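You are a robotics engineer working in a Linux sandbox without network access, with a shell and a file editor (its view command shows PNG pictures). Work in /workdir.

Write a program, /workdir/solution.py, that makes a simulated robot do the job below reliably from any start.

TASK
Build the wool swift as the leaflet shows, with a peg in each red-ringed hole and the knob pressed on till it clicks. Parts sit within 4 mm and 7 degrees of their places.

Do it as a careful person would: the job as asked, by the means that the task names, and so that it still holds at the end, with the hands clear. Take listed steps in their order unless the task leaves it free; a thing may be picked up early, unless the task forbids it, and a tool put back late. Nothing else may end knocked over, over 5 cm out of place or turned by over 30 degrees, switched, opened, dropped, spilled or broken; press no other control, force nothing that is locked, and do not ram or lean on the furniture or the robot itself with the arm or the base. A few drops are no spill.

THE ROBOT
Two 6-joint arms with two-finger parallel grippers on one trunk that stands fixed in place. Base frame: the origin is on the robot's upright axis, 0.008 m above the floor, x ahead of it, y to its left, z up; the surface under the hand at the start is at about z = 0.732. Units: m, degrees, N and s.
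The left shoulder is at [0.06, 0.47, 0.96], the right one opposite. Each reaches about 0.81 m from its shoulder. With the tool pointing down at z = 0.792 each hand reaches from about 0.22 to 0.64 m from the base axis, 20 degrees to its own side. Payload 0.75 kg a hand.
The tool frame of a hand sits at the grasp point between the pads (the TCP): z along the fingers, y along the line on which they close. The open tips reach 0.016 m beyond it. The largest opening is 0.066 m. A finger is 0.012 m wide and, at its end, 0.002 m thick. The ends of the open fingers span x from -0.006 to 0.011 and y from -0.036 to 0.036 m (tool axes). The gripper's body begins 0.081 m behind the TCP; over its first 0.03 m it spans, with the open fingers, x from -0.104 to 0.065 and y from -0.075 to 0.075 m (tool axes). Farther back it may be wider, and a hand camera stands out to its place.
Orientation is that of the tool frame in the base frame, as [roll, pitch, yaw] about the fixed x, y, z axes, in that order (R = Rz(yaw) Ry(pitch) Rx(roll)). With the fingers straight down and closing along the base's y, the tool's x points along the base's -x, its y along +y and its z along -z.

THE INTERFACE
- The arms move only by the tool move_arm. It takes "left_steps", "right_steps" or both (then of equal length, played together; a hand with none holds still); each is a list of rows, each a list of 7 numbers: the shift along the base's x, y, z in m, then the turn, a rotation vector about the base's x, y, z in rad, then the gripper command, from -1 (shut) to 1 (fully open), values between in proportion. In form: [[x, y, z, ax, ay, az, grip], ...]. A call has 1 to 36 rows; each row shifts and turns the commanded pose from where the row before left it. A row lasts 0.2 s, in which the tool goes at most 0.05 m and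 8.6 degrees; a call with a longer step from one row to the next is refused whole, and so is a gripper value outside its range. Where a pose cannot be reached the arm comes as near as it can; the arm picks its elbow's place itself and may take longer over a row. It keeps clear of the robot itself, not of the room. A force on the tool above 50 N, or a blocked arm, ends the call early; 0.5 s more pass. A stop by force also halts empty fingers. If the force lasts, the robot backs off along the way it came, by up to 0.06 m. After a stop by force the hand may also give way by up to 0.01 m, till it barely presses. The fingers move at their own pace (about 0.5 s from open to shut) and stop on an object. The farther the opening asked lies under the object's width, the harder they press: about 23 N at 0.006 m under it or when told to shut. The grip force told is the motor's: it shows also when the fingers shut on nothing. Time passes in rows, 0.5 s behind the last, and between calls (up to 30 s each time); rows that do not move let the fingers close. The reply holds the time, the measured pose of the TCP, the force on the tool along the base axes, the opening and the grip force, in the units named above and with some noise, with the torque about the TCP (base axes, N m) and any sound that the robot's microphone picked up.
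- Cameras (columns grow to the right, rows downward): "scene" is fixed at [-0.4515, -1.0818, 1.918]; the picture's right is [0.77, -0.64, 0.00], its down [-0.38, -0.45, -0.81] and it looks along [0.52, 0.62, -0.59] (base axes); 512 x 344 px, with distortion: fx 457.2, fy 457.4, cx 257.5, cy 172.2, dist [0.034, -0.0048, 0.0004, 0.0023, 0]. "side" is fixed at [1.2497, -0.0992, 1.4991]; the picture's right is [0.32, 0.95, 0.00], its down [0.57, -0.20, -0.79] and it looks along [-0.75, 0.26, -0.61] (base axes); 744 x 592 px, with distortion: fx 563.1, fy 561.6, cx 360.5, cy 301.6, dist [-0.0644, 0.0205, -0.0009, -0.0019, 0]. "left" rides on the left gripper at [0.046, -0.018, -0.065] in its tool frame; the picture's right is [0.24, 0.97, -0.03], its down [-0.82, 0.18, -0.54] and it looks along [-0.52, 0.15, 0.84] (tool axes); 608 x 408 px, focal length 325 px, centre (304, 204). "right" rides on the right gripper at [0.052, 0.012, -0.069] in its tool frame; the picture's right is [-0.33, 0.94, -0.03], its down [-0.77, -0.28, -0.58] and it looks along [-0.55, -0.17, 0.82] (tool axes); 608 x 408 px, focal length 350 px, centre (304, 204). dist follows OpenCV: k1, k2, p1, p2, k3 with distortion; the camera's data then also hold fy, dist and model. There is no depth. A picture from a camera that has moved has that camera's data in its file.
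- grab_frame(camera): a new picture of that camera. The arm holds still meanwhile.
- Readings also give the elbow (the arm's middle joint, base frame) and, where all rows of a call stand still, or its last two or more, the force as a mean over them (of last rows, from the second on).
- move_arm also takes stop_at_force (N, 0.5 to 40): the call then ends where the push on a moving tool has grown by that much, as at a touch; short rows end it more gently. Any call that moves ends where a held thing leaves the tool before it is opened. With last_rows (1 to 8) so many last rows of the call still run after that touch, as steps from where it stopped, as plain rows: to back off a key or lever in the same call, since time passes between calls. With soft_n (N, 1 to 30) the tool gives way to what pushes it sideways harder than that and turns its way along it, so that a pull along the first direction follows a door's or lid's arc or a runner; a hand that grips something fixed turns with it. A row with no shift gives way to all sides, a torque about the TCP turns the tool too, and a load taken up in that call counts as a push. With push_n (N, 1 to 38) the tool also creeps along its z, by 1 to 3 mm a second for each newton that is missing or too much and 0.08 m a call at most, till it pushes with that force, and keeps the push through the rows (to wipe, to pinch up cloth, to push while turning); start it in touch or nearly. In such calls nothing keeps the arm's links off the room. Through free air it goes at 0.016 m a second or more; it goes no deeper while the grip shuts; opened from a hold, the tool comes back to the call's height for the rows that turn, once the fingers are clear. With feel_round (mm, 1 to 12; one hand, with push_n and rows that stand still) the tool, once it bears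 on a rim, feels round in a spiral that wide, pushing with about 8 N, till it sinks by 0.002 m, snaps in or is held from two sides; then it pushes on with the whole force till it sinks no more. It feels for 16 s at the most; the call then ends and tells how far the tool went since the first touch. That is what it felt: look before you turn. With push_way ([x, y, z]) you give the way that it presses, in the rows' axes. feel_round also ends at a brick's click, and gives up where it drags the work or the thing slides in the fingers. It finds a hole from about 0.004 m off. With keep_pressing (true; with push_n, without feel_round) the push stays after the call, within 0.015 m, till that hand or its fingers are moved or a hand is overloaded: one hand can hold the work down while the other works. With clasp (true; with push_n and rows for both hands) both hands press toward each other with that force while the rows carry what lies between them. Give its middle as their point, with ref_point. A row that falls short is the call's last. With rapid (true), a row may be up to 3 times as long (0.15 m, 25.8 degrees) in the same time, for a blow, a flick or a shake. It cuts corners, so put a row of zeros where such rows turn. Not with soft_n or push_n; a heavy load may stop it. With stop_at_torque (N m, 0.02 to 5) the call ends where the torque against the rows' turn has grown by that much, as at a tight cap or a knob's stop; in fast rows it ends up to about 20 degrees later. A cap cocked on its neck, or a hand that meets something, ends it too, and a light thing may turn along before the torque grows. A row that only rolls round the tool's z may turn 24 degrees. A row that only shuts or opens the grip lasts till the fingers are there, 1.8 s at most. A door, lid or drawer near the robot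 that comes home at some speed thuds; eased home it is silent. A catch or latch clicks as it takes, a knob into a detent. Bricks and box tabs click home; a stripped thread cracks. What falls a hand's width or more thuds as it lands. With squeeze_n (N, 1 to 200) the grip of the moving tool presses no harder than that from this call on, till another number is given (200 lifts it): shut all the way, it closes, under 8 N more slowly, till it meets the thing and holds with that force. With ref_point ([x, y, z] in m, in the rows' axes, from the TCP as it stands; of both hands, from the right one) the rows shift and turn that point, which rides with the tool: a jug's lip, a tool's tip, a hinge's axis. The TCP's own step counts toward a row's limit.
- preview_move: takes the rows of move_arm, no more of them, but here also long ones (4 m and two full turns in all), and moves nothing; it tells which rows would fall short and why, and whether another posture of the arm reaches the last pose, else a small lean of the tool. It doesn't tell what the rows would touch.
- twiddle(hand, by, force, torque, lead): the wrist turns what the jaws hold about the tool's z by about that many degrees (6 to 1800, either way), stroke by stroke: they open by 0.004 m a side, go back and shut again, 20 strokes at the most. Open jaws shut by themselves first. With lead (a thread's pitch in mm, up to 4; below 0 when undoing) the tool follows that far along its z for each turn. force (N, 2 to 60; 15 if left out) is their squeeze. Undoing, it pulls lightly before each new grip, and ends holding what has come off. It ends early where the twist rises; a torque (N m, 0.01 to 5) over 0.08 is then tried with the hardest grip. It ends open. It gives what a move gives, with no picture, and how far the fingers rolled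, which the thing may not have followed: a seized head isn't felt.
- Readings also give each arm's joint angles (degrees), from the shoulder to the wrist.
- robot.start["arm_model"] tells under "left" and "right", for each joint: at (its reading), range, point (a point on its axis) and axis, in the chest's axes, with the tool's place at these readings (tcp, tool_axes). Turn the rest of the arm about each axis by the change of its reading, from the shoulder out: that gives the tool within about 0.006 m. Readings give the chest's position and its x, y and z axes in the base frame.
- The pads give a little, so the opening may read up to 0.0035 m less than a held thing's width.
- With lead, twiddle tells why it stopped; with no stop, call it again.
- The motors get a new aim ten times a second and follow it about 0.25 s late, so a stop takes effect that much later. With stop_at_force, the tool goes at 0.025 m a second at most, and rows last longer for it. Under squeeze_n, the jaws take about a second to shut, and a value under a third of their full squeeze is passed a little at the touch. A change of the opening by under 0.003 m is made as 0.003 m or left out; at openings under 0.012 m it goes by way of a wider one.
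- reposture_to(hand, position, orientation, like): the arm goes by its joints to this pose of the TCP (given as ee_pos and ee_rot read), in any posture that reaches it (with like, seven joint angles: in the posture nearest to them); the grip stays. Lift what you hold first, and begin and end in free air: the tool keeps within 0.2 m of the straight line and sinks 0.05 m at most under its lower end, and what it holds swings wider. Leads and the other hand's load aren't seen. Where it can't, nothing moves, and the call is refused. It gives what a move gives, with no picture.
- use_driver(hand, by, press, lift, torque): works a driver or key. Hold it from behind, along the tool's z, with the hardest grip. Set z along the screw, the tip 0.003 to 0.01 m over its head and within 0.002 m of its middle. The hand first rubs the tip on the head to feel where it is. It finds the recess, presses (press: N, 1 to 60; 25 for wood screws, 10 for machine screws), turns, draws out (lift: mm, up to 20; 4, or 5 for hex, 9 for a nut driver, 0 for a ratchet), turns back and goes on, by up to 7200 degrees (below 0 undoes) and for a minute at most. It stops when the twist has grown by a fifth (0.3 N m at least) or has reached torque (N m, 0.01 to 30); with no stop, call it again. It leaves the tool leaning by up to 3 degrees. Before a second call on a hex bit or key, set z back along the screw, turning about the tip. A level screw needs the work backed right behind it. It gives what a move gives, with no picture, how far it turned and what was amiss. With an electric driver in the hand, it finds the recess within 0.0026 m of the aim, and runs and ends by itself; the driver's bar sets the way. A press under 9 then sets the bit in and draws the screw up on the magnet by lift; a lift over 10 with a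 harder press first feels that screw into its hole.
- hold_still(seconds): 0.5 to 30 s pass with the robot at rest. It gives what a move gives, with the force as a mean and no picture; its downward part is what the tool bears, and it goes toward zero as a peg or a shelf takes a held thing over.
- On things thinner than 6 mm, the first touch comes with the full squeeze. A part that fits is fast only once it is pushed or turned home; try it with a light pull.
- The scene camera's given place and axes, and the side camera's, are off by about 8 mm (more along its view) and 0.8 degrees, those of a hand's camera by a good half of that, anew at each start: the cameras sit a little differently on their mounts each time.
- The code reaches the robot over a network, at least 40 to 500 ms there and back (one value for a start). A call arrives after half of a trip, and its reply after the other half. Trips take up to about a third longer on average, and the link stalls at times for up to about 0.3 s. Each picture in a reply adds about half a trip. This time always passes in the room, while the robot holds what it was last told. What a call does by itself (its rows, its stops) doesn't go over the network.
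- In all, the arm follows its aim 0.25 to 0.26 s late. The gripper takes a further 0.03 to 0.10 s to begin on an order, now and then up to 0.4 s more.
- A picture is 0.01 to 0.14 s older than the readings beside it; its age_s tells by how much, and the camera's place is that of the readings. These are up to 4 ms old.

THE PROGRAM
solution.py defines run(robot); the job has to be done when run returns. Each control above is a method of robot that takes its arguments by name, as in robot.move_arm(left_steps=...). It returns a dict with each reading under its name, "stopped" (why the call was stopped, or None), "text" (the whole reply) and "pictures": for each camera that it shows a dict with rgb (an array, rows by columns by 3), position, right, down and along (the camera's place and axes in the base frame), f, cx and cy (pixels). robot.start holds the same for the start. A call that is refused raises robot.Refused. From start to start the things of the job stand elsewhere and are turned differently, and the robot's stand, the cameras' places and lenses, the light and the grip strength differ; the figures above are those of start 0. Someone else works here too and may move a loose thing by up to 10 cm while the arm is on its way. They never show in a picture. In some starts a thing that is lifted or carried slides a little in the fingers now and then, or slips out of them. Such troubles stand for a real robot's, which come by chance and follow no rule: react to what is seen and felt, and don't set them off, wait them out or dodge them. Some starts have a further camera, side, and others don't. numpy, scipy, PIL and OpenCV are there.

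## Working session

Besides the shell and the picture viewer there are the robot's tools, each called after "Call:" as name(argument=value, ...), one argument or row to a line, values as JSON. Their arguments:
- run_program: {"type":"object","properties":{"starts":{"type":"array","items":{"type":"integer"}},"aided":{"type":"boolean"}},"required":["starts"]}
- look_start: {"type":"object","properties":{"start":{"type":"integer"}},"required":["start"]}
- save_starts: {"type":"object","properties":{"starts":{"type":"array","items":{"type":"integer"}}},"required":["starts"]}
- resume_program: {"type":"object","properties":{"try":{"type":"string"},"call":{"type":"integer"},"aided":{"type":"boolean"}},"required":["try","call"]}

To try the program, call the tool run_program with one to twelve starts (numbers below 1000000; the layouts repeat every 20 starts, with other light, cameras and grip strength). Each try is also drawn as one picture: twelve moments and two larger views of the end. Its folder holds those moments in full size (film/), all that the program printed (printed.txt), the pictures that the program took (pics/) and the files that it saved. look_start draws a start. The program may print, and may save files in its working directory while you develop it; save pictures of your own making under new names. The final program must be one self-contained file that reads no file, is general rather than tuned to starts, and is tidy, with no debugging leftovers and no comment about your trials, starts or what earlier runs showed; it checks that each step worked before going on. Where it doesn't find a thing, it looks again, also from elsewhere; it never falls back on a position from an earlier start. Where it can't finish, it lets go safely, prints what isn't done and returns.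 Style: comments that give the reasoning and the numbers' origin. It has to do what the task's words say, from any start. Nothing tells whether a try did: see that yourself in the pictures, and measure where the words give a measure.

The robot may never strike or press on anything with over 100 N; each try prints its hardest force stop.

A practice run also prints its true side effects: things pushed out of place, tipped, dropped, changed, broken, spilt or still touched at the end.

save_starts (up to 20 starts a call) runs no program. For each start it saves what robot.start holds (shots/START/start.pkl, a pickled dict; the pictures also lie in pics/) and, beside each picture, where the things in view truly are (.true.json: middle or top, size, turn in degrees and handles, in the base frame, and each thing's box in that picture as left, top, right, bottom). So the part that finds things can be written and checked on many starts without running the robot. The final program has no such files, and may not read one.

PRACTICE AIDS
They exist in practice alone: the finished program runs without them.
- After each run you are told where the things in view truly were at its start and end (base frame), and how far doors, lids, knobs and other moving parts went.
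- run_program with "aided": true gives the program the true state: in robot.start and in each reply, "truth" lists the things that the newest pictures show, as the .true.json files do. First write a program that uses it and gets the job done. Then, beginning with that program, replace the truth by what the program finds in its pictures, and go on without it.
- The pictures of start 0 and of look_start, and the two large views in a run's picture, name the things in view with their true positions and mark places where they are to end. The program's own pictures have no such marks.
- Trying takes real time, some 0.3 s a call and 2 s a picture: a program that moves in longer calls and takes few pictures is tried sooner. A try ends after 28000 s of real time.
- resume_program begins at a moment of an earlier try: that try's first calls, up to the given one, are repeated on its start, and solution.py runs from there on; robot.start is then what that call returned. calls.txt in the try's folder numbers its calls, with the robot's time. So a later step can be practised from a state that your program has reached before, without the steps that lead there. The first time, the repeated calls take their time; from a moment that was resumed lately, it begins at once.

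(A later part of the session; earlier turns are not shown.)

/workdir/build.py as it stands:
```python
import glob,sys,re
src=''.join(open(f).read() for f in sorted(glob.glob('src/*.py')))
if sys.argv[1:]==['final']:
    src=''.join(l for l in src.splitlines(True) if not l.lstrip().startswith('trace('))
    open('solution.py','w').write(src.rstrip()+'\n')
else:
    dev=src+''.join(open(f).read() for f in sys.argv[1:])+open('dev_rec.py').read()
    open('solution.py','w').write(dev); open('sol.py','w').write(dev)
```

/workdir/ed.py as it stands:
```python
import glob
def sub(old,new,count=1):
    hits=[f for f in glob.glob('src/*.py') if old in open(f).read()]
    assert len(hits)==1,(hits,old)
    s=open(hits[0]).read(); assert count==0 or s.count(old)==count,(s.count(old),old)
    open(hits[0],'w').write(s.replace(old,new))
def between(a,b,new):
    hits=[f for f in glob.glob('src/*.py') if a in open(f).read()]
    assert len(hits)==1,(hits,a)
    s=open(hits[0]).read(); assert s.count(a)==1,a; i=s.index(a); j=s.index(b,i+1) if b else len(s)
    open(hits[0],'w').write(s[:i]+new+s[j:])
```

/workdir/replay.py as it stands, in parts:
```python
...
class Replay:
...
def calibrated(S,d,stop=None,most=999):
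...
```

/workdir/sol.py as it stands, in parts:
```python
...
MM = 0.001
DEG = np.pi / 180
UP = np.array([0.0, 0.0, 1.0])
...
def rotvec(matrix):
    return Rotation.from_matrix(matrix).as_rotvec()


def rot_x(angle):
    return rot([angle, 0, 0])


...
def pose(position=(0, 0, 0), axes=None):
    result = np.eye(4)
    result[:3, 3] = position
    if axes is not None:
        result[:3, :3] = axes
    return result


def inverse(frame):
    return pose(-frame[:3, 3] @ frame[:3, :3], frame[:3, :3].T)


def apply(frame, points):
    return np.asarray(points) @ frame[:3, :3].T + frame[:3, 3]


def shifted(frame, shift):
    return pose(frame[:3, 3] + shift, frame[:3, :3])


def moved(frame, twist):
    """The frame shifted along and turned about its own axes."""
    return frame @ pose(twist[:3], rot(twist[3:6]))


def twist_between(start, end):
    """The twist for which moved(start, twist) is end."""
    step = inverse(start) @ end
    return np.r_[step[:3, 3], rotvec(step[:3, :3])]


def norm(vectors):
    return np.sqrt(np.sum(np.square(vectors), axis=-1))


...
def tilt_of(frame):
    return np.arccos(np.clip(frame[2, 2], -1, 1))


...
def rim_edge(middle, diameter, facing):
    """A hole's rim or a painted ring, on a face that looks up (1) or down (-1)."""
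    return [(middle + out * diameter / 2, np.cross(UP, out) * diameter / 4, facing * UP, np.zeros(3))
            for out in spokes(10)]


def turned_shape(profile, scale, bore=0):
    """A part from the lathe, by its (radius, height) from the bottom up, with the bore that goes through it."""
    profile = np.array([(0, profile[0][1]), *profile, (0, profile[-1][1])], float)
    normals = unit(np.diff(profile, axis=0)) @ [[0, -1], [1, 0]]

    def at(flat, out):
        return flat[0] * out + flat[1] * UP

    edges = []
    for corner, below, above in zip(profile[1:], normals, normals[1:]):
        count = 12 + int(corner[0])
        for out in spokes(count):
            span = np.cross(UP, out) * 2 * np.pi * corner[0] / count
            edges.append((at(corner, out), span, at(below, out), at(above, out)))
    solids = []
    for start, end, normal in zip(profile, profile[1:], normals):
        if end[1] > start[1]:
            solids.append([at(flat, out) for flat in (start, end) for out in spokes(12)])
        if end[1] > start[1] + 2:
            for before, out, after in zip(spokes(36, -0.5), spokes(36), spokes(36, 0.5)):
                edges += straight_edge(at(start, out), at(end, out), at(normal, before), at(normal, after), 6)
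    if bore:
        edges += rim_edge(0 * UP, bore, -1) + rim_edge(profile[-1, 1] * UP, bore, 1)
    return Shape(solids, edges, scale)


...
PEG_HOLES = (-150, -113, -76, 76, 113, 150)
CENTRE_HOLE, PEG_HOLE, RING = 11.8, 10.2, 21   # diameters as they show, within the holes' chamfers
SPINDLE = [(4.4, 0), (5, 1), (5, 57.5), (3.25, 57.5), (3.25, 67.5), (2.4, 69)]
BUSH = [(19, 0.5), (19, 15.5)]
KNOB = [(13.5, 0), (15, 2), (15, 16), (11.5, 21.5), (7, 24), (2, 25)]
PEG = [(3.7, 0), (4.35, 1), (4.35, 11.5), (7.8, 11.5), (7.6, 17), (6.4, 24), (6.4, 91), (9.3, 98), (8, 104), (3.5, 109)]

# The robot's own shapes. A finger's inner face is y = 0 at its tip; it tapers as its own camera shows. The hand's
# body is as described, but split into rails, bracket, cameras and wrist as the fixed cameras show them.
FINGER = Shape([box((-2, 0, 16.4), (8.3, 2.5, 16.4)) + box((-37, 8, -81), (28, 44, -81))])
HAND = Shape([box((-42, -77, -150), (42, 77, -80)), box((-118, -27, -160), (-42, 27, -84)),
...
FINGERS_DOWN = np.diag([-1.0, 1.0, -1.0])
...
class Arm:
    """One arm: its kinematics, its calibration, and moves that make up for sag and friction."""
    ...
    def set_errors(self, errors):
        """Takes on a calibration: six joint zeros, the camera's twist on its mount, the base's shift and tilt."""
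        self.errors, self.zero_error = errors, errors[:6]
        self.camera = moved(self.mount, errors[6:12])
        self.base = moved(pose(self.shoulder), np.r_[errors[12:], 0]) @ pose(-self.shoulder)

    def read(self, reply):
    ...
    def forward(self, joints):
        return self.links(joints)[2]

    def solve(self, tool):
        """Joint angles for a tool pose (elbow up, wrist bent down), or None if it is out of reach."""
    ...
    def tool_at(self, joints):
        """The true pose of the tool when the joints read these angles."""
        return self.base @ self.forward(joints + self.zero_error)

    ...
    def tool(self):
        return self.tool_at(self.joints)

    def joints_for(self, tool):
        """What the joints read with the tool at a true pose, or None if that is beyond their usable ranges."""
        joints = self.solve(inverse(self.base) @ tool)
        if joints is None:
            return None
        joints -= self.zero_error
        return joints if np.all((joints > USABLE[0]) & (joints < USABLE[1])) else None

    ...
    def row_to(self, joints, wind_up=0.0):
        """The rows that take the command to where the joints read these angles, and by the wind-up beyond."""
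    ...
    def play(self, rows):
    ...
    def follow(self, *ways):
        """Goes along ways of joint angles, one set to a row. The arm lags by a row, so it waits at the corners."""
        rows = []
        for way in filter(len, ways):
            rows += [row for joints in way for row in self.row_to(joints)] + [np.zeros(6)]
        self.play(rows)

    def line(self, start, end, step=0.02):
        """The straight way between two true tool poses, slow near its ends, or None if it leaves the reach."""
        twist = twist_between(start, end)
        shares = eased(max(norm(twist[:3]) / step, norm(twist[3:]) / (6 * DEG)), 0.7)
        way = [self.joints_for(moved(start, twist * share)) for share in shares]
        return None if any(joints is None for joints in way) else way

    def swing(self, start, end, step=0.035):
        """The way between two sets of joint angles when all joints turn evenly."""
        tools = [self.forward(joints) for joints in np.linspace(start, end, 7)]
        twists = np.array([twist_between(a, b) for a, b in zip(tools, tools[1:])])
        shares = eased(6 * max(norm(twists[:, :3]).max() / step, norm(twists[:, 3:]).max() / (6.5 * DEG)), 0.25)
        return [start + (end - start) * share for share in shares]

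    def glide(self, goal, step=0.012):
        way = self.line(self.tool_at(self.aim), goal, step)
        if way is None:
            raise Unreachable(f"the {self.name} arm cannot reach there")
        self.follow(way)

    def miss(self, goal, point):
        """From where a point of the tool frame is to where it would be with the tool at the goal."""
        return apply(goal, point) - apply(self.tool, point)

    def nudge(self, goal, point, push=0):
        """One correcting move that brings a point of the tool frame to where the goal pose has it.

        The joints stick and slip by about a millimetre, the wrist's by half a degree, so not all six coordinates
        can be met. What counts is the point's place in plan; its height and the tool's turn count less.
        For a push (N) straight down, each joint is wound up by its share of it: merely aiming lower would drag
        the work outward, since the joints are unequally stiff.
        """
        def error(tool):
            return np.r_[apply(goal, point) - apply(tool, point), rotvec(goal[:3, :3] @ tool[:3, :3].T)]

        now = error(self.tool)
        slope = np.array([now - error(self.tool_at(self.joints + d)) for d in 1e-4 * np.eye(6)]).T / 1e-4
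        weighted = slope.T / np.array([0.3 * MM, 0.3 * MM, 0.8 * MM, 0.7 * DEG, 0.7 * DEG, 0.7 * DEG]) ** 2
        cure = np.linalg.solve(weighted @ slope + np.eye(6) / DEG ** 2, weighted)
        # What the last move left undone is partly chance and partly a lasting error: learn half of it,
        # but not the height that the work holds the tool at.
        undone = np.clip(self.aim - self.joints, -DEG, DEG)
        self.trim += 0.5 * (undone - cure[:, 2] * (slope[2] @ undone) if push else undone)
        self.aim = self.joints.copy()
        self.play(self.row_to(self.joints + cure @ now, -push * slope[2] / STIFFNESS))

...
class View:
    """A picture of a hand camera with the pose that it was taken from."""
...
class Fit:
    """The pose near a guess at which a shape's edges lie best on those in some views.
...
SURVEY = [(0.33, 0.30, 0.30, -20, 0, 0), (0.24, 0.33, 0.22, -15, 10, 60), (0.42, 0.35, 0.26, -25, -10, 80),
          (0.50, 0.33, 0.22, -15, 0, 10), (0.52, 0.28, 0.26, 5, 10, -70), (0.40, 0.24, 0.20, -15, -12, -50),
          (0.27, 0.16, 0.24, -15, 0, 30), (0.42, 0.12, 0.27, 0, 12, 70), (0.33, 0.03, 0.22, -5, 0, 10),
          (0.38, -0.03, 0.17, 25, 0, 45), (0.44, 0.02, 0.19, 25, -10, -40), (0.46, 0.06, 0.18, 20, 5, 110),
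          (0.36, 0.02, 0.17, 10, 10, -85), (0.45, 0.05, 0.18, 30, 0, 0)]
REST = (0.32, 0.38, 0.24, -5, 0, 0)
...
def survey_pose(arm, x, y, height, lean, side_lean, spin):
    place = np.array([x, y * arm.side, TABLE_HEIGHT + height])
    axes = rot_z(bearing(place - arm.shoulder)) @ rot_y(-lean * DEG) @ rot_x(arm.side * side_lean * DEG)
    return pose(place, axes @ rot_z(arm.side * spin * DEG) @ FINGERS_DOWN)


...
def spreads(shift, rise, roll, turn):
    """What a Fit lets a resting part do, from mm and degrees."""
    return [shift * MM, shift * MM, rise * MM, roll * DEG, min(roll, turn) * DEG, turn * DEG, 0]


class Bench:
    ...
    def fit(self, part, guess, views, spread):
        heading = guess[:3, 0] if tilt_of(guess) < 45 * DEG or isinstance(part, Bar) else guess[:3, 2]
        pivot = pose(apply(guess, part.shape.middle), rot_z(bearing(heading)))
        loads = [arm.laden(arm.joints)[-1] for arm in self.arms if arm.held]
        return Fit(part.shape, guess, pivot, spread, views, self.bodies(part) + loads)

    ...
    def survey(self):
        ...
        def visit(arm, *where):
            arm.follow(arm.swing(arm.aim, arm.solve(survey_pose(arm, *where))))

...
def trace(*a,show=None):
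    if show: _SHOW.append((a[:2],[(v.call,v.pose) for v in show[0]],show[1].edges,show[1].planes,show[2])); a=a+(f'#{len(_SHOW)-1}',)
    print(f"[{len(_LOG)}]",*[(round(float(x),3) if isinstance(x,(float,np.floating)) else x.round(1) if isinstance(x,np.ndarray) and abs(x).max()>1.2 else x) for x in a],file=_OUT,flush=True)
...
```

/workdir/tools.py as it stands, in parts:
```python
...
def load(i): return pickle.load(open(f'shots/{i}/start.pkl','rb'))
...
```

```bash
cd /workdir; export OMP_NUM_THREADS=1
cat > rec.py <<E
# recorded fits of a run as (name, views, pose), with real View objects
import pickle,glob,numpy as np
from replay import *
def recorded(S,run,want):
    d=glob.glob('runs/'+run)[0]; sh=pickle.load(open(d+'/show.pkl','rb')); sel=[(i,s) for i,s in enumerate(sh) if want(i,s)]
    calls={c for _,s in sel for c,_ in s[1]}; R=Replay(run); arms={h:S.Arm(R,h) for h in('left','right')}; arms['left'].other=arms['right']; arms['right'].other=arms['left']; V={}
    import os
    if not os.path.exists(d+'/cal.pkl'): calibrated(S,run,most=28)
    z,cal=pickle.load(open(d+'/cal.pkl','rb'))
    for a,x in zip(arms.values(),cal): a.set_errors(x)
    for i,(n,k,r) in enumerate(R.log):
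        if 'left_ee_pos' in r:
            for a in arms.values(): a.read(r)
        elif i in calls: R.i=i; V[i]=S.View(arms[k['camera']]); V[i].truth=r.get('truth'); V[i].call=i
    scale=float([l for l in open(d+'/trace.txt') if '] board' in l][-1].split(']')[2].split()[1]); R.log=None
    return [(i,s[0],[V[c] for c,_ in s[1]],s[4],scale) for i,s in sel]
E
cat > prof.py <<E
import sol as S, numpy as np, sys
from rec import *
S._OUT=open('/dev/null','w'); name=sys.argv[1]; F=[]
for run in sys.argv[2:]:
    f=recorded(S,'013_start'+run,lambda i,s:s[0][0]=='refit' and s[0][1].startswith(name) and len(s[1]) in(2,3,4)); f=sorted(f,key=lambda f:(-len(f[2]),f[0]))
    F+=f[:(4 if run=='58' else 1) if name=='knob' else 2]
print(len(F),[(f[0],len(f[2])) for f in F])
P={'knob':[(12,0),(15,2.5),(15,16),(12,21.5),(7,24),(2,25)],'peg':S.PEG,'spindle':S.SPINDLE,'bush':[(18,0),(19,1),(19,15),(18,16)]}[name]; P=np.array(P,float)
def shape(P,s):
    return S.turned_shape(P,s,S.CENTRE_HOLE if name=='bush' else 0)
G=[f[3]@S.pose(.024*S.UP,S.rot_x(np.pi)) if name=='knob' and any('knob' in t['name'] and t['tilt']>90 for v in f[2] for t in v.truth) else f[3] for f in F]
def score(P,keep=False):
    r=[]
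    for k,f in enumerate(F):
        sh=shape(P,f[4]); fit=S.Fit(sh,G[k],S.pose(S.apply(G[k],sh.middle)),S.spreads(1,1,2,2),f[2]); r.append(fit.support)
        if keep: G[k]=fit.pose
    return np.mean(r)
best=score(P,True); best=score(P,True); S.Fit.search=lambda s:None; best=score(P); print('start',best)
idx={'knob':range(6),'peg':range(3,10),'spindle':range(2,6),'bush':range(4)}[name]
for step in(1,.5,.25):
    for i in idx:
        for j in(0,1):
            if (i,j)==(0,1): continue
            for sg in(1,-1):
                ok=False
                while True:
                    Q=P.copy(); Q[i,j]+=sg*step*(1 if j else .5)
                    if np.any(np.diff(Q[:,1])<0) or Q[i,0]<=.3: break
                    s=score(Q)
                    if s<=best+.001: break
                    best,P,ok=s,Q,True
                if ok: break
    best=score(P,True); best=score(P); print(step,round(best,3),P.tolist(),flush=True)
E
(timeout 560 python prof.py knob 58 41 43 46 47 48 > v/r1.txt 2>&1 &  timeout 560 python prof.py peg 49 48 47 43 > v/r2.txt 2>&1; wait); cat v/r1.txt v/r2.txt
```

```text
9 [(97, 4), (71, 3), (79, 3), (87, 3), (88, 4), (63, 4), (69, 4), (62, 4), (65, 4)]
start 0.6919438305538613
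1 0.698 [[12.0, 0.0], [15.0, 2.5], [15.0, 15.0], [12.0, 21.5], [7.0, 24.0], [2.0, 26.0]]
0.5 0.7 [[12.0, 0.0], [15.0, 2.5], [15.0, 15.5], [12.0, 21.5], [7.0, 24.0], [2.0, 26.0]]
0.25 0.7 [[12.0, 0.0], [15.0, 2.5], [15.0, 15.5], [12.0, 21.5], [7.0, 24.0], [2.0, 26.0]]
8 [(86, 4), (84, 3), (118, 4), (157, 4), (71, 4), (82, 4), (72, 4), (87, 4)]
start 0.4107827889158929
1 0.478 [[3.7, 0.0], [4.35, 1.0], [4.35, 11.5], [7.3, 11.5], [8.1, 17.0], [6.4, 25.0], [6.4, 91.0], [9.3, 98.0], [8.5, 105.0], [3.5, 109.0]]
0.5 0.483 [[3.7, 0.0], [4.35, 1.0], [4.35, 11.5], [7.55, 11.5], [8.1, 17.0], [6.4, 25.0], [6.4, 91.0], [9.3, 97.5], [8.5, 105.0], [3.5, 109.0]]
0.25 0.486 [[3.7, 0.0], [4.35, 1.0], [4.35, 11.5], [7.55, 11.5], [7.975, 17.0], [6.4, 25.0], [6.4, 91.0], [9.3, 97.5], [8.5, 105.0], [3.625, 109.0]]
```

```bash
cd /workdir; export OMP_NUM_THREADS=1; sed -i "s/'peg':S.PEG/'peg':[(3.7,0),(4.35,1),(4.35,11.5),(7.8,11.5),(8,16),(6.4,24),(6.4,91),(9.3,97.5),(9.3,101),(7.6,106),(4,108.5)]/; s/'peg':range(3,10)/'peg':range(3,11)/" prof.py; (timeout 560 python prof.py peg 49 48 47 43 46 > v/r2.txt 2>&1 & (timeout 280 python prof.py spindle 41 43 46 47 48 49; timeout 280 python prof.py bush 41 43 46 47 48 49) > v/r1.txt 2>&1; wait); cat v/r1.txt v/r2.txt | grep -e start -e "^0.25"
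```

```text
start 0.32477324858160134
0.25 0.345 [[4.4, 0.0], [5.0, 1.0], [4.75, 57.5], [3.25, 57.5], [3.5, 66.5], [2.4, 68.75]]
start 0.5018148188832053
0.25 0.583 [[18.0, 0.0], [18.875, 1.0], [19.0, 15.5], [18.25, 16.0]]
start 0.5472440242881003
0.25 0.57 [[3.7, 0.0], [4.35, 1.0], [4.35, 11.5], [7.8, 12.0], [8.25, 15.5], [6.275, 24.0], [6.4, 90.0], [9.3, 97.5], [9.05, 100.5], [7.1, 106.0], [4.0, 108.5]]
```

```bash
cd /workdir; cat > e4.py <<'E'
from ed import *
sub("BUSH = [(19, 0.5), (19, 15.5)]","BUSH = [(18.2, 0), (19, 0.8), (19, 15.2), (18.2, 16)]")
sub("KNOB = [(13.5, 0), (15, 2), (15, 16), (11.5, 21.5), (7, 24), (2, 25)]","KNOB = [(12, 0), (15, 2.5), (15, 15.5), (12, 21.5), (7, 24), (2, 25.5)]")
between("PEG = [(3.7","\n\n# The robot's own","""PEG = [(3.7, 0), (4.35, 1), (4.35, 11.5), (7.8, 11.5), (8.2, 15.5), (6.3, 24), (6.4, 90), (9.3, 97.5), (9.1, 100.5),
       (7.1, 106), (4, 108.5)]""")
sub("CENTRE_HOLE, PEG_HOLE, RING = 11.8, 10.2, 21   #","CENTRE_HOLE, PEG_HOLE, KNOB_HOLE, RING = 11.8, 10.2, 7.5, 21   #")
sub('''def turned_shape(profile, scale, bore=0):
    """A part from the lathe, by its (radius, height) from the bottom up, with the bore that goes through it."""''','''def turned_shape(profile, scale, bores=()):
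    """A part from the lathe, by its (radius, height) from the bottom up, and the bores in its bottom and its top."""''')
sub('''    if bore:
        edges += rim_edge(0 * UP, bore, -1) + rim_edge(profile[-1, 1] * UP, bore, 1)
''','''    for bore, height, facing in zip(bores, (0, profile[-1, 1]), (-1, 1)):
        edges += rim_edge(height * UP, bore, facing)
''')
sub('''    def line(self, start, end, step=0.02):''','''    def move(self, *ways):
        """Follows longer ways through free air, and learns how the robot's command drifts from the one kept here."""
        self.trim = np.zeros(6)
        self.follow(*ways)
        aimed = self.forward(self.aim)
        self.command = moved(self.command, 0.3 * twist_between(aimed, self.read_pose))
        trace("   move miss", (self.read_pose - aimed)[:3, 3] / MM)

    def line(self, start, end, step=0.02):''')
sub('''        self.trim += 0.5 * (undone - cure[:, 2] * (slope[2] @ undone) if push else undone)
''','''        self.trim += 0.5 * (undone - cure[:, 2] * (slope[2] @ undone) if push else undone)
        self.trim = np.clip(self.trim, -1.5 * DEG, 1.5 * DEG)   # or a blocked hand would press ever harder
''')
sub("arm.follow(arm.swing(arm.aim, arm.solve(survey_pose(arm, *where))))","arm.move(arm.swing(arm.aim, arm.solve(survey_pose(arm, *where))))")
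E
python e4.py; cat > exp7.py <<'E'
VAR={'base':(.5,1,1,0),'gain.3':(.3,1,1,0),'band0':(.5,0,1,0),'band0g.3':(.3,0,1,0),'sh.1':(.5,1,.05,0),'sh.1band0g.3':(.3,0,.05,0),'kick':(.3,0,.05,1)}
class XArm(Arm):
    par=(.5,1,1,0)
    def lead(self, joints):
        reach = norm(self.forward(joints)[:2, 3] - self.shoulder[:2]); b=self.par[1]
        band = np.clip(3.0 * (reach - 0.22), 0.2, 1.1)
        sag = np.array([0, 0.2 - band, -0.42, 0, -0.35, 0])
        return (sag + self.heading * np.array([0.08, band, 0.3*b, 0.1*b, 0.15*b, 0.1])) * DEG
    def nudge(self, goal, point, push=0):
        def error(tool):
            return np.r_[apply(goal, point) - apply(tool, point), rotvec(goal[:3, :3] @ tool[:3, :3].T)]
        now = error(self.tool); g,_,sh,kick=self.par
        if abs(now[2])>4*MM: sh=1
        slope = np.array([now - error(self.tool_at(self.joints + d)) for d in 1e-4 * np.eye(6)]).T / 1e-4
        weighted = slope.T / np.array([0.3 * MM, 0.3 * MM, 0.8 * MM, 0.7 * DEG, 0.7 * DEG, 0.7 * DEG]) ** 2
        cure = np.linalg.solve(weighted @ slope + np.diag([1,1/sh**2,1,1,1,1]) / DEG ** 2, weighted)
        undone = np.clip(self.aim - self.joints, -DEG, DEG)
        self.trim = np.clip(self.trim+g*undone,-1.5*DEG,1.5*DEG)
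        self.aim = self.joints.copy(); t=self.joints + cure @ now
        if sh<1: self.heading[1]=0; t[1]=self.aim[1]
        self.play((self.row_to(t,np.array([0,0,0,0,0,2*DEG])) if kick else [])+self.row_to(t))
def run(robot):
    l,a=Arm(robot,'left'),XArm(robot,'right'); l.other,a.other=a,l
    l.move(l.swing(l.aim,l.solve(survey_pose(l,*REST))))
    for w in SURVEY[:8]: a.move(a.swing(a.aim,a.solve(survey_pose(a,*w))))
    out={k:[] for k in VAR}; rng=np.random.default_rng(0)
    for q in ([46,40,52,14,42,-23.],[40,22,92,-10,45,10],[55,42,48,-13,35,19],[60,25,80,20,50,40]):
        lean=tilt_of(a.forward(np.array(q)*DEG)@pose(axes=FINGERS_DOWN))
        for rep in range(2):
            for k,par in VAR.items():
                T=a.tool_at(np.array(q)*DEG+rng.normal(size=6)*2*DEG); point=apply(inverse(T),T[:3,3]-.055*UP); a.par=par
                a.move(a.swing(a.aim,a.joints_for(shifted(T,.04*UP))),a.line(shifted(T,.04*UP),shifted(T,.011*UP))); a.glide(shifted(T,.004*UP)); m=[a.miss(T,point)]
                for _ in range(8):
                    h=-m[-1][2]; a.nudge(shifted(T,np.clip(h,-MM,MM)*UP),point); m.append(a.miss(T,point))
                out[k].append(np.array(m)/MM)
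    _pickle.dump(out,open('out.pkl','wb'))
E
python build.py exp7.py
```

```text
(no output)
```

Call:
run_program(
  starts=[47,49,41],
)

```text
start 47: the program ran to its end; ended at 567 s after 569 calls; force stops 0; side effects: none; picture: runs/015_start47/film.png
truly, at the start (base frame, m): swift foot middle [0.341, 0.111, 0.76], turned -132.0 degrees; cross foot middle [0.416, 0.254, 0.76], turned 179.0 degrees; steel spindle middle [0.399, -0.211, 0.782], turned -4.0 degrees; nylon bush middle [0.46, -0.356, 0.757], turned 39.0 degrees; swift arm middle [0.417, 0.308, 0.759], turned -176.0 degrees; swift arm middle [0.49, 0.432, 0.757], turned 172.0 degrees; skein peg middle [0.496, -0.251, 0.801], turned 154.0 degrees; skein peg middle [0.571, -0.246, 0.801], turned -86.0 degrees; skein peg middle [0.5, -0.316, 0.801], turned -86.0 degrees; skein peg middle [0.575, -0.311, 0.801], turned -32.0 degrees; red knob middle [0.319, -0.131, 0.761], turned 56.0 degrees; green work board middle [0.437, 0.008, 0.755], turned -86.0 degrees
truly, at the end (base frame, m): swift foot middle [0.341, 0.111, 0.76], turned -132.0 degrees; cross foot middle [0.416, 0.254, 0.76], turned 179.0 degrees; steel spindle middle [0.399, -0.211, 0.782], turned -4.0 degrees; nylon bush middle [0.46, -0.356, 0.757], turned 39.0 degrees; swift arm middle [0.417, 0.308, 0.759], turned -176.0 degrees; swift arm middle [0.49, 0.432, 0.757], turned 172.0 degrees; skein peg middle [0.496, -0.251, 0.801], turned 154.0 degrees; skein peg middle [0.571, -0.246, 0.801], turned -86.0 degrees; skein peg middle [0.5, -0.316, 0.801], turned -86.0 degrees; skein peg middle [0.575, -0.311, 0.801], turned -32.0 degrees; red knob middle [0.319, -0.131, 0.761], turned 56.0 degrees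; green work board middle [0.437, 0.008, 0.755], turned -86.0 degrees

start 49: the program ran to its end; ended at 660 s after 569 calls; force stops 0; side effects: none; picture: runs/015_start49/film.png
truly, at the start (base frame, m): swift foot middle [0.595, 0.136, 0.759], turned 32.0 degrees; cross foot middle [0.544, 0.267, 0.759], turned -5.0 degrees; steel spindle middle [0.457, -0.237, 0.781], turned -116.0 degrees; nylon bush middle [0.676, -0.125, 0.756], turned 159.0 degrees; swift arm middle [0.539, 0.401, 0.758], turned -1.0 degrees; swift arm middle [0.564, 0.341, 0.758], turned 176.0 degrees; skein peg middle [0.554, -0.242, 0.8], turned -101.0 degrees; skein peg middle [0.657, -0.239, 0.801], turned 132.0 degrees; skein peg middle [0.58, -0.303, 0.801], turned -91.0 degrees; skein peg middle [0.655, -0.305, 0.801], turned -91.0 degrees; red knob middle [0.527, -0.33, 0.76], turned -18.0 degrees; green work board middle [0.545, 0.03, 0.754], turned -91.0 degrees
truly, at the end (base frame, m): swift foot middle [0.595, 0.136, 0.759], turned 32.0 degrees; cross foot middle [0.544, 0.267, 0.759], turned -5.0 degrees; steel spindle middle [0.457, -0.237, 0.781], turned -116.0 degrees; nylon bush middle [0.676, -0.125, 0.756], turned 159.0 degrees; swift arm middle [0.539, 0.401, 0.758], turned -1.0 degrees; swift arm middle [0.564, 0.341, 0.758], turned 176.0 degrees; skein peg middle [0.554, -0.242, 0.8], turned -101.0 degrees; skein peg middle [0.657, -0.239, 0.801], turned 132.0 degrees; skein peg middle [0.58, -0.303, 0.801], turned -91.0 degrees; skein peg middle [0.655, -0.305, 0.801], turned -91.0 degrees; red knob middle [0.527, -0.33, 0.76], turned -18.0 degrees; green work board middle [0.545, 0.03, 0.754], turned -91.0 degrees

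start 41: the program ran to its end; ended at 727 s after 569 calls; force stops 0; side effects: none; picture: runs/015_start41/film.png
truly, at the start (base frame, m): swift foot middle [0.387, 0.004, 0.767], turned -119.0 degrees; cross foot middle [0.462, 0.272, 0.767], turned -166.0 degrees; steel spindle middle [0.407, -0.227, 0.789], turned 38.0 degrees; nylon bush middle [0.595, -0.186, 0.764], turned 86.0 degrees; swift arm middle [0.432, 0.322, 0.766], turned -167.0 degrees; swift arm middle [0.388, 0.442, 0.766], turned 173.0 degrees; skein peg middle [0.55, -0.226, 0.809], turned -83.0 degrees; skein peg middle [0.626, -0.217, 0.809], turned -19.0 degrees; skein peg middle [0.558, -0.293, 0.809], turned 66.0 degrees; skein peg middle [0.629, -0.313, 0.808], turned -146.0 degrees; red knob middle [0.436, -0.316, 0.768], turned 59.0 degrees; green work board middle [0.476, 0.036, 0.762], turned -83.0 degrees
truly, at the end (base frame, m): swift foot middle [0.387, 0.004, 0.767], turned -119.0 degrees; cross foot middle [0.462, 0.272, 0.767], turned -166.0 degrees; steel spindle middle [0.407, -0.227, 0.789], turned 38.0 degrees; nylon bush middle [0.595, -0.186, 0.764], turned 86.0 degrees; swift arm middle [0.432, 0.322, 0.766], turned -167.0 degrees; swift arm middle [0.388, 0.442, 0.766], turned 173.0 degrees; skein peg middle [0.55, -0.226, 0.809], turned -83.0 degrees; skein peg middle [0.626, -0.217, 0.809], turned -19.0 degrees; skein peg middle [0.558, -0.293, 0.809], turned 66.0 degrees; skein peg middle [0.629, -0.313, 0.808], turned -146.0 degrees; red knob middle [0.436, -0.316, 0.768], turned 59.0 degrees; green work board middle [0.476, 0.036, 0.762], turned -83.0 degrees
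```

```bash
cd /workdir; python - <<E
import pickle,glob,numpy as np
np.set_printoptions(precision=1,suppress=True,linewidth=200)
O=[pickle.load(open(f,'rb')) for f in glob.glob('runs/015_*/out.pkl')]
for k in O[0]:
    M=np.concatenate([o[k] for o in O]); r=np.linalg.norm(M[...,:2],axis=2); h=-M[...,2]
    print(f'{k:14}','med r',np.median(r,0),'P<.6 %.2f'%(r[:,2:]<.6).mean(),'ever %.2f'%((r<.6)&(abs(h)<2.5)).any(1).mean(),'r95 %.1f'%np.percentile(r[:,2:],95),'h',np.percentile(h[:,1:],[0,2,50,98,100]))
M=np.concatenate([o[k] for o in O for k in o]); print(np.percentile(-M[:,0,2],[0,5,50,95,100]))
import re
m=np.array([[float(x) for x in re.findall(r'-?[\d.]+',l.split('miss')[1])] for f in glob.glob('runs/015_*/trace.txt') for l in open(f) if 'miss' in l]); print(m.std(0),abs(m).max(0))
E
```

```text
base           med r [1.6 1.  0.8 0.7 0.9 0.8 0.7 0.8 0.6] P<.6 0.35 ever 0.88 r95 1.8 h [-8.3 -5.  -0.8  2.   4.2]
gain.3         med r [0.8 0.7 0.7 0.8 0.6 0.8 0.6 0.7 0.7] P<.6 0.43 ever 0.92 r95 1.6 h [-6.6 -5.4 -0.5  2.2  3.1]
band0          med r [1.4 1.1 0.6 0.7 0.8 0.8 0.7 0.6 0.6] P<.6 0.44 ever 0.88 r95 1.4 h [-4.2 -2.7 -0.5  3.   4.1]
band0g.3       med r [1.4 1.  0.8 0.6 0.7 0.8 0.7 0.7 0.6] P<.6 0.41 ever 0.62 r95 1.4 h [-6.3 -5.5 -0.4  2.2  3.9]
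sh.1           med r [1.1 0.9 0.7 0.8 1.  0.7 0.8 0.6 0.5] P<.6 0.42 ever 0.96 r95 1.7 h [-7.1 -3.9  0.2  3.3  3.7]
sh.1band0g.3   med r [1.2 1.1 0.8 0.5 0.5 0.4 0.4 0.5 0.5] P<.6 0.60 ever 0.96 r95 1.5 h [-6.6 -4.7  0.7  3.8  6. ]
kick           med r [1.1 1.  0.8 0.8 0.8 0.9 0.7 0.6 0.7] P<.6 0.38 ever 0.96 r95 1.7 h [-7.9 -5.6 -0.4  2.4  2.7]
[-6.2 -0.5  4.3  8.  19.7]
[1.2 1.3 4.1] [ 3.5  4.5 16.3]
```

```bash
cd /workdir; python - <<E
import pickle,glob,numpy as np
np.set_printoptions(precision=1,suppress=True,linewidth=200)
O=[pickle.load(open(f,'rb')) for f in sorted(glob.glob('runs/015_*/out.pkl'))]
for k in ('band0g.3','sh.1band0g.3'):
    M=np.concatenate([o[k] for o in O]); h=-M[...,2]
    for i in np.flatnonzero((h.min(1)<-2.5)|(h[:,0]>9)): print(k,i//8,i%8//2,h[i])
for o in O: print([-np.array(o[k])[i,0,2].round().astype(int).item() for i in range(8) for k in o])
E
```

```text
band0g.3 0 0 [ 3.5  0.8  0.9  0.9 -0.7 -1.  -1.  -3.6 -0.2]
band0g.3 0 1 [ 6.4  1.5  1.2  0.5  0.2  0.1 -0.9 -3.4 -3.4]
band0g.3 0 2 [13.1 -1.5 -3.6 -3.7 -2.5 -2.4 -2.2 -1.1 -0.6]
band0g.3 1 0 [10.4 -2.7 -3.  -3.  -3.2 -3.9 -3.4 -2.8 -2.7]
band0g.3 1 0 [10.7  1.4  0.6 -1.3 -1.2 -1.1 -0.5 -0.8 -0.8]
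band0g.3 1 2 [ 9.1 -5.1 -4.9 -5.2 -6.  -5.5 -3.9 -2.1  1.4]
band0g.3 1 2 [ 5.   2.5  2.5  0.3 -0.4 -2.5 -2.6 -2.5 -1.8]
band0g.3 1 3 [ 5.2  1.  -2.5 -1.3 -1.2 -1.2 -1.2 -1.2 -1.2]
band0g.3 2 0 [12.5 -1.  -1.4 -4.9 -5.2 -5.9 -6.  -6.3 -5.3]
band0g.3 2 2 [19.7 -0.9 -2.9 -3.7 -4.7 -4.9 -3.9 -3.7 -2.7]
band0g.3 2 2 [ 0.3 -0.1 -0.1 -0.2 -2.6 -2.5 -2.5 -2.5 -2.5]
sh.1band0g.3 0 0 [ 2.5 -3.8 -4.6 -3.9 -2.3 -2.2 -0.3  1.4  1.5]
sh.1band0g.3 0 0 [ 7.7  2.   1.6  1.6  1.6  1.6  1.4 -0.1 -3.5]
sh.1band0g.3 0 1 [ 5.1  2.5  1.7  1.1 -1.1 -1.3 -1.5 -2.2 -2.6]
sh.1band0g.3 0 2 [ 4.1  5.2 -1.5 -3.5 -3.9 -3.7 -4.1 -3.6 -3.3]
sh.1band0g.3 0 2 [ 3.5 -3.6 -6.6 -3.3 -0.8 -0.8 -0.8 -2.2 -1.9]
sh.1band0g.3 1 2 [ 2.3 -2.8 -3.6 -3.6 -3.2 -3.2 -3.2 -2.8 -2.7]
sh.1band0g.3 1 2 [ 4.4 -1.2 -1.3 -4.6 -5.  -4.4 -5.3 -2.  -0.4]
sh.1band0g.3 2 2 [ 0.5 -3.9 -4.8 -1.3 -1.2 -0.8 -0.9  2.2  6. ]
[-1, 3, 3, 3, 1, 2, 1, 3, 2, 3, 8, 3, 8, 4, 5, 6, 5, 6, 4, 5, 4, 4, 4, 4, 4, 3, 5, 5, 4, -3, 1, 13, -1, 4, 2, 19, -2, 1, 3, 1, 4, 4, 6, 6, 6, 5, 4, 4, 5, 3, 4, 5, 7, 3, 5, 6]
[1, 5, 2, 10, 0, 2, 7, 3, 4, 1, 11, 4, -1, 5, 6, 7, 6, 6, 3, 5, 6, 4, 4, 5, 4, 4, 5, 5, 2, 0, 2, 9, -1, 2, 5, 5, 2, 5, 5, 3, 4, 3, 6, 4, 6, 5, 5, 5, 2, 4, 4, 4, 5, 4, 6, 5]
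[6, -6, 6, 12, 3, 2, 7, 4, 5, 2, 3, 6, 3, 5, 7, 6, 6, 5, 5, 6, 5, 5, 5, 5, 3, 5, 5, 5, 2, -3, 1, 20, 0, 0, 1, 7, -1, 4, 0, 0, 6, 7, 6, 6, 8, 5, 3, 5, 3, 4, 3, 7, 4, 3, 5, 2]
```

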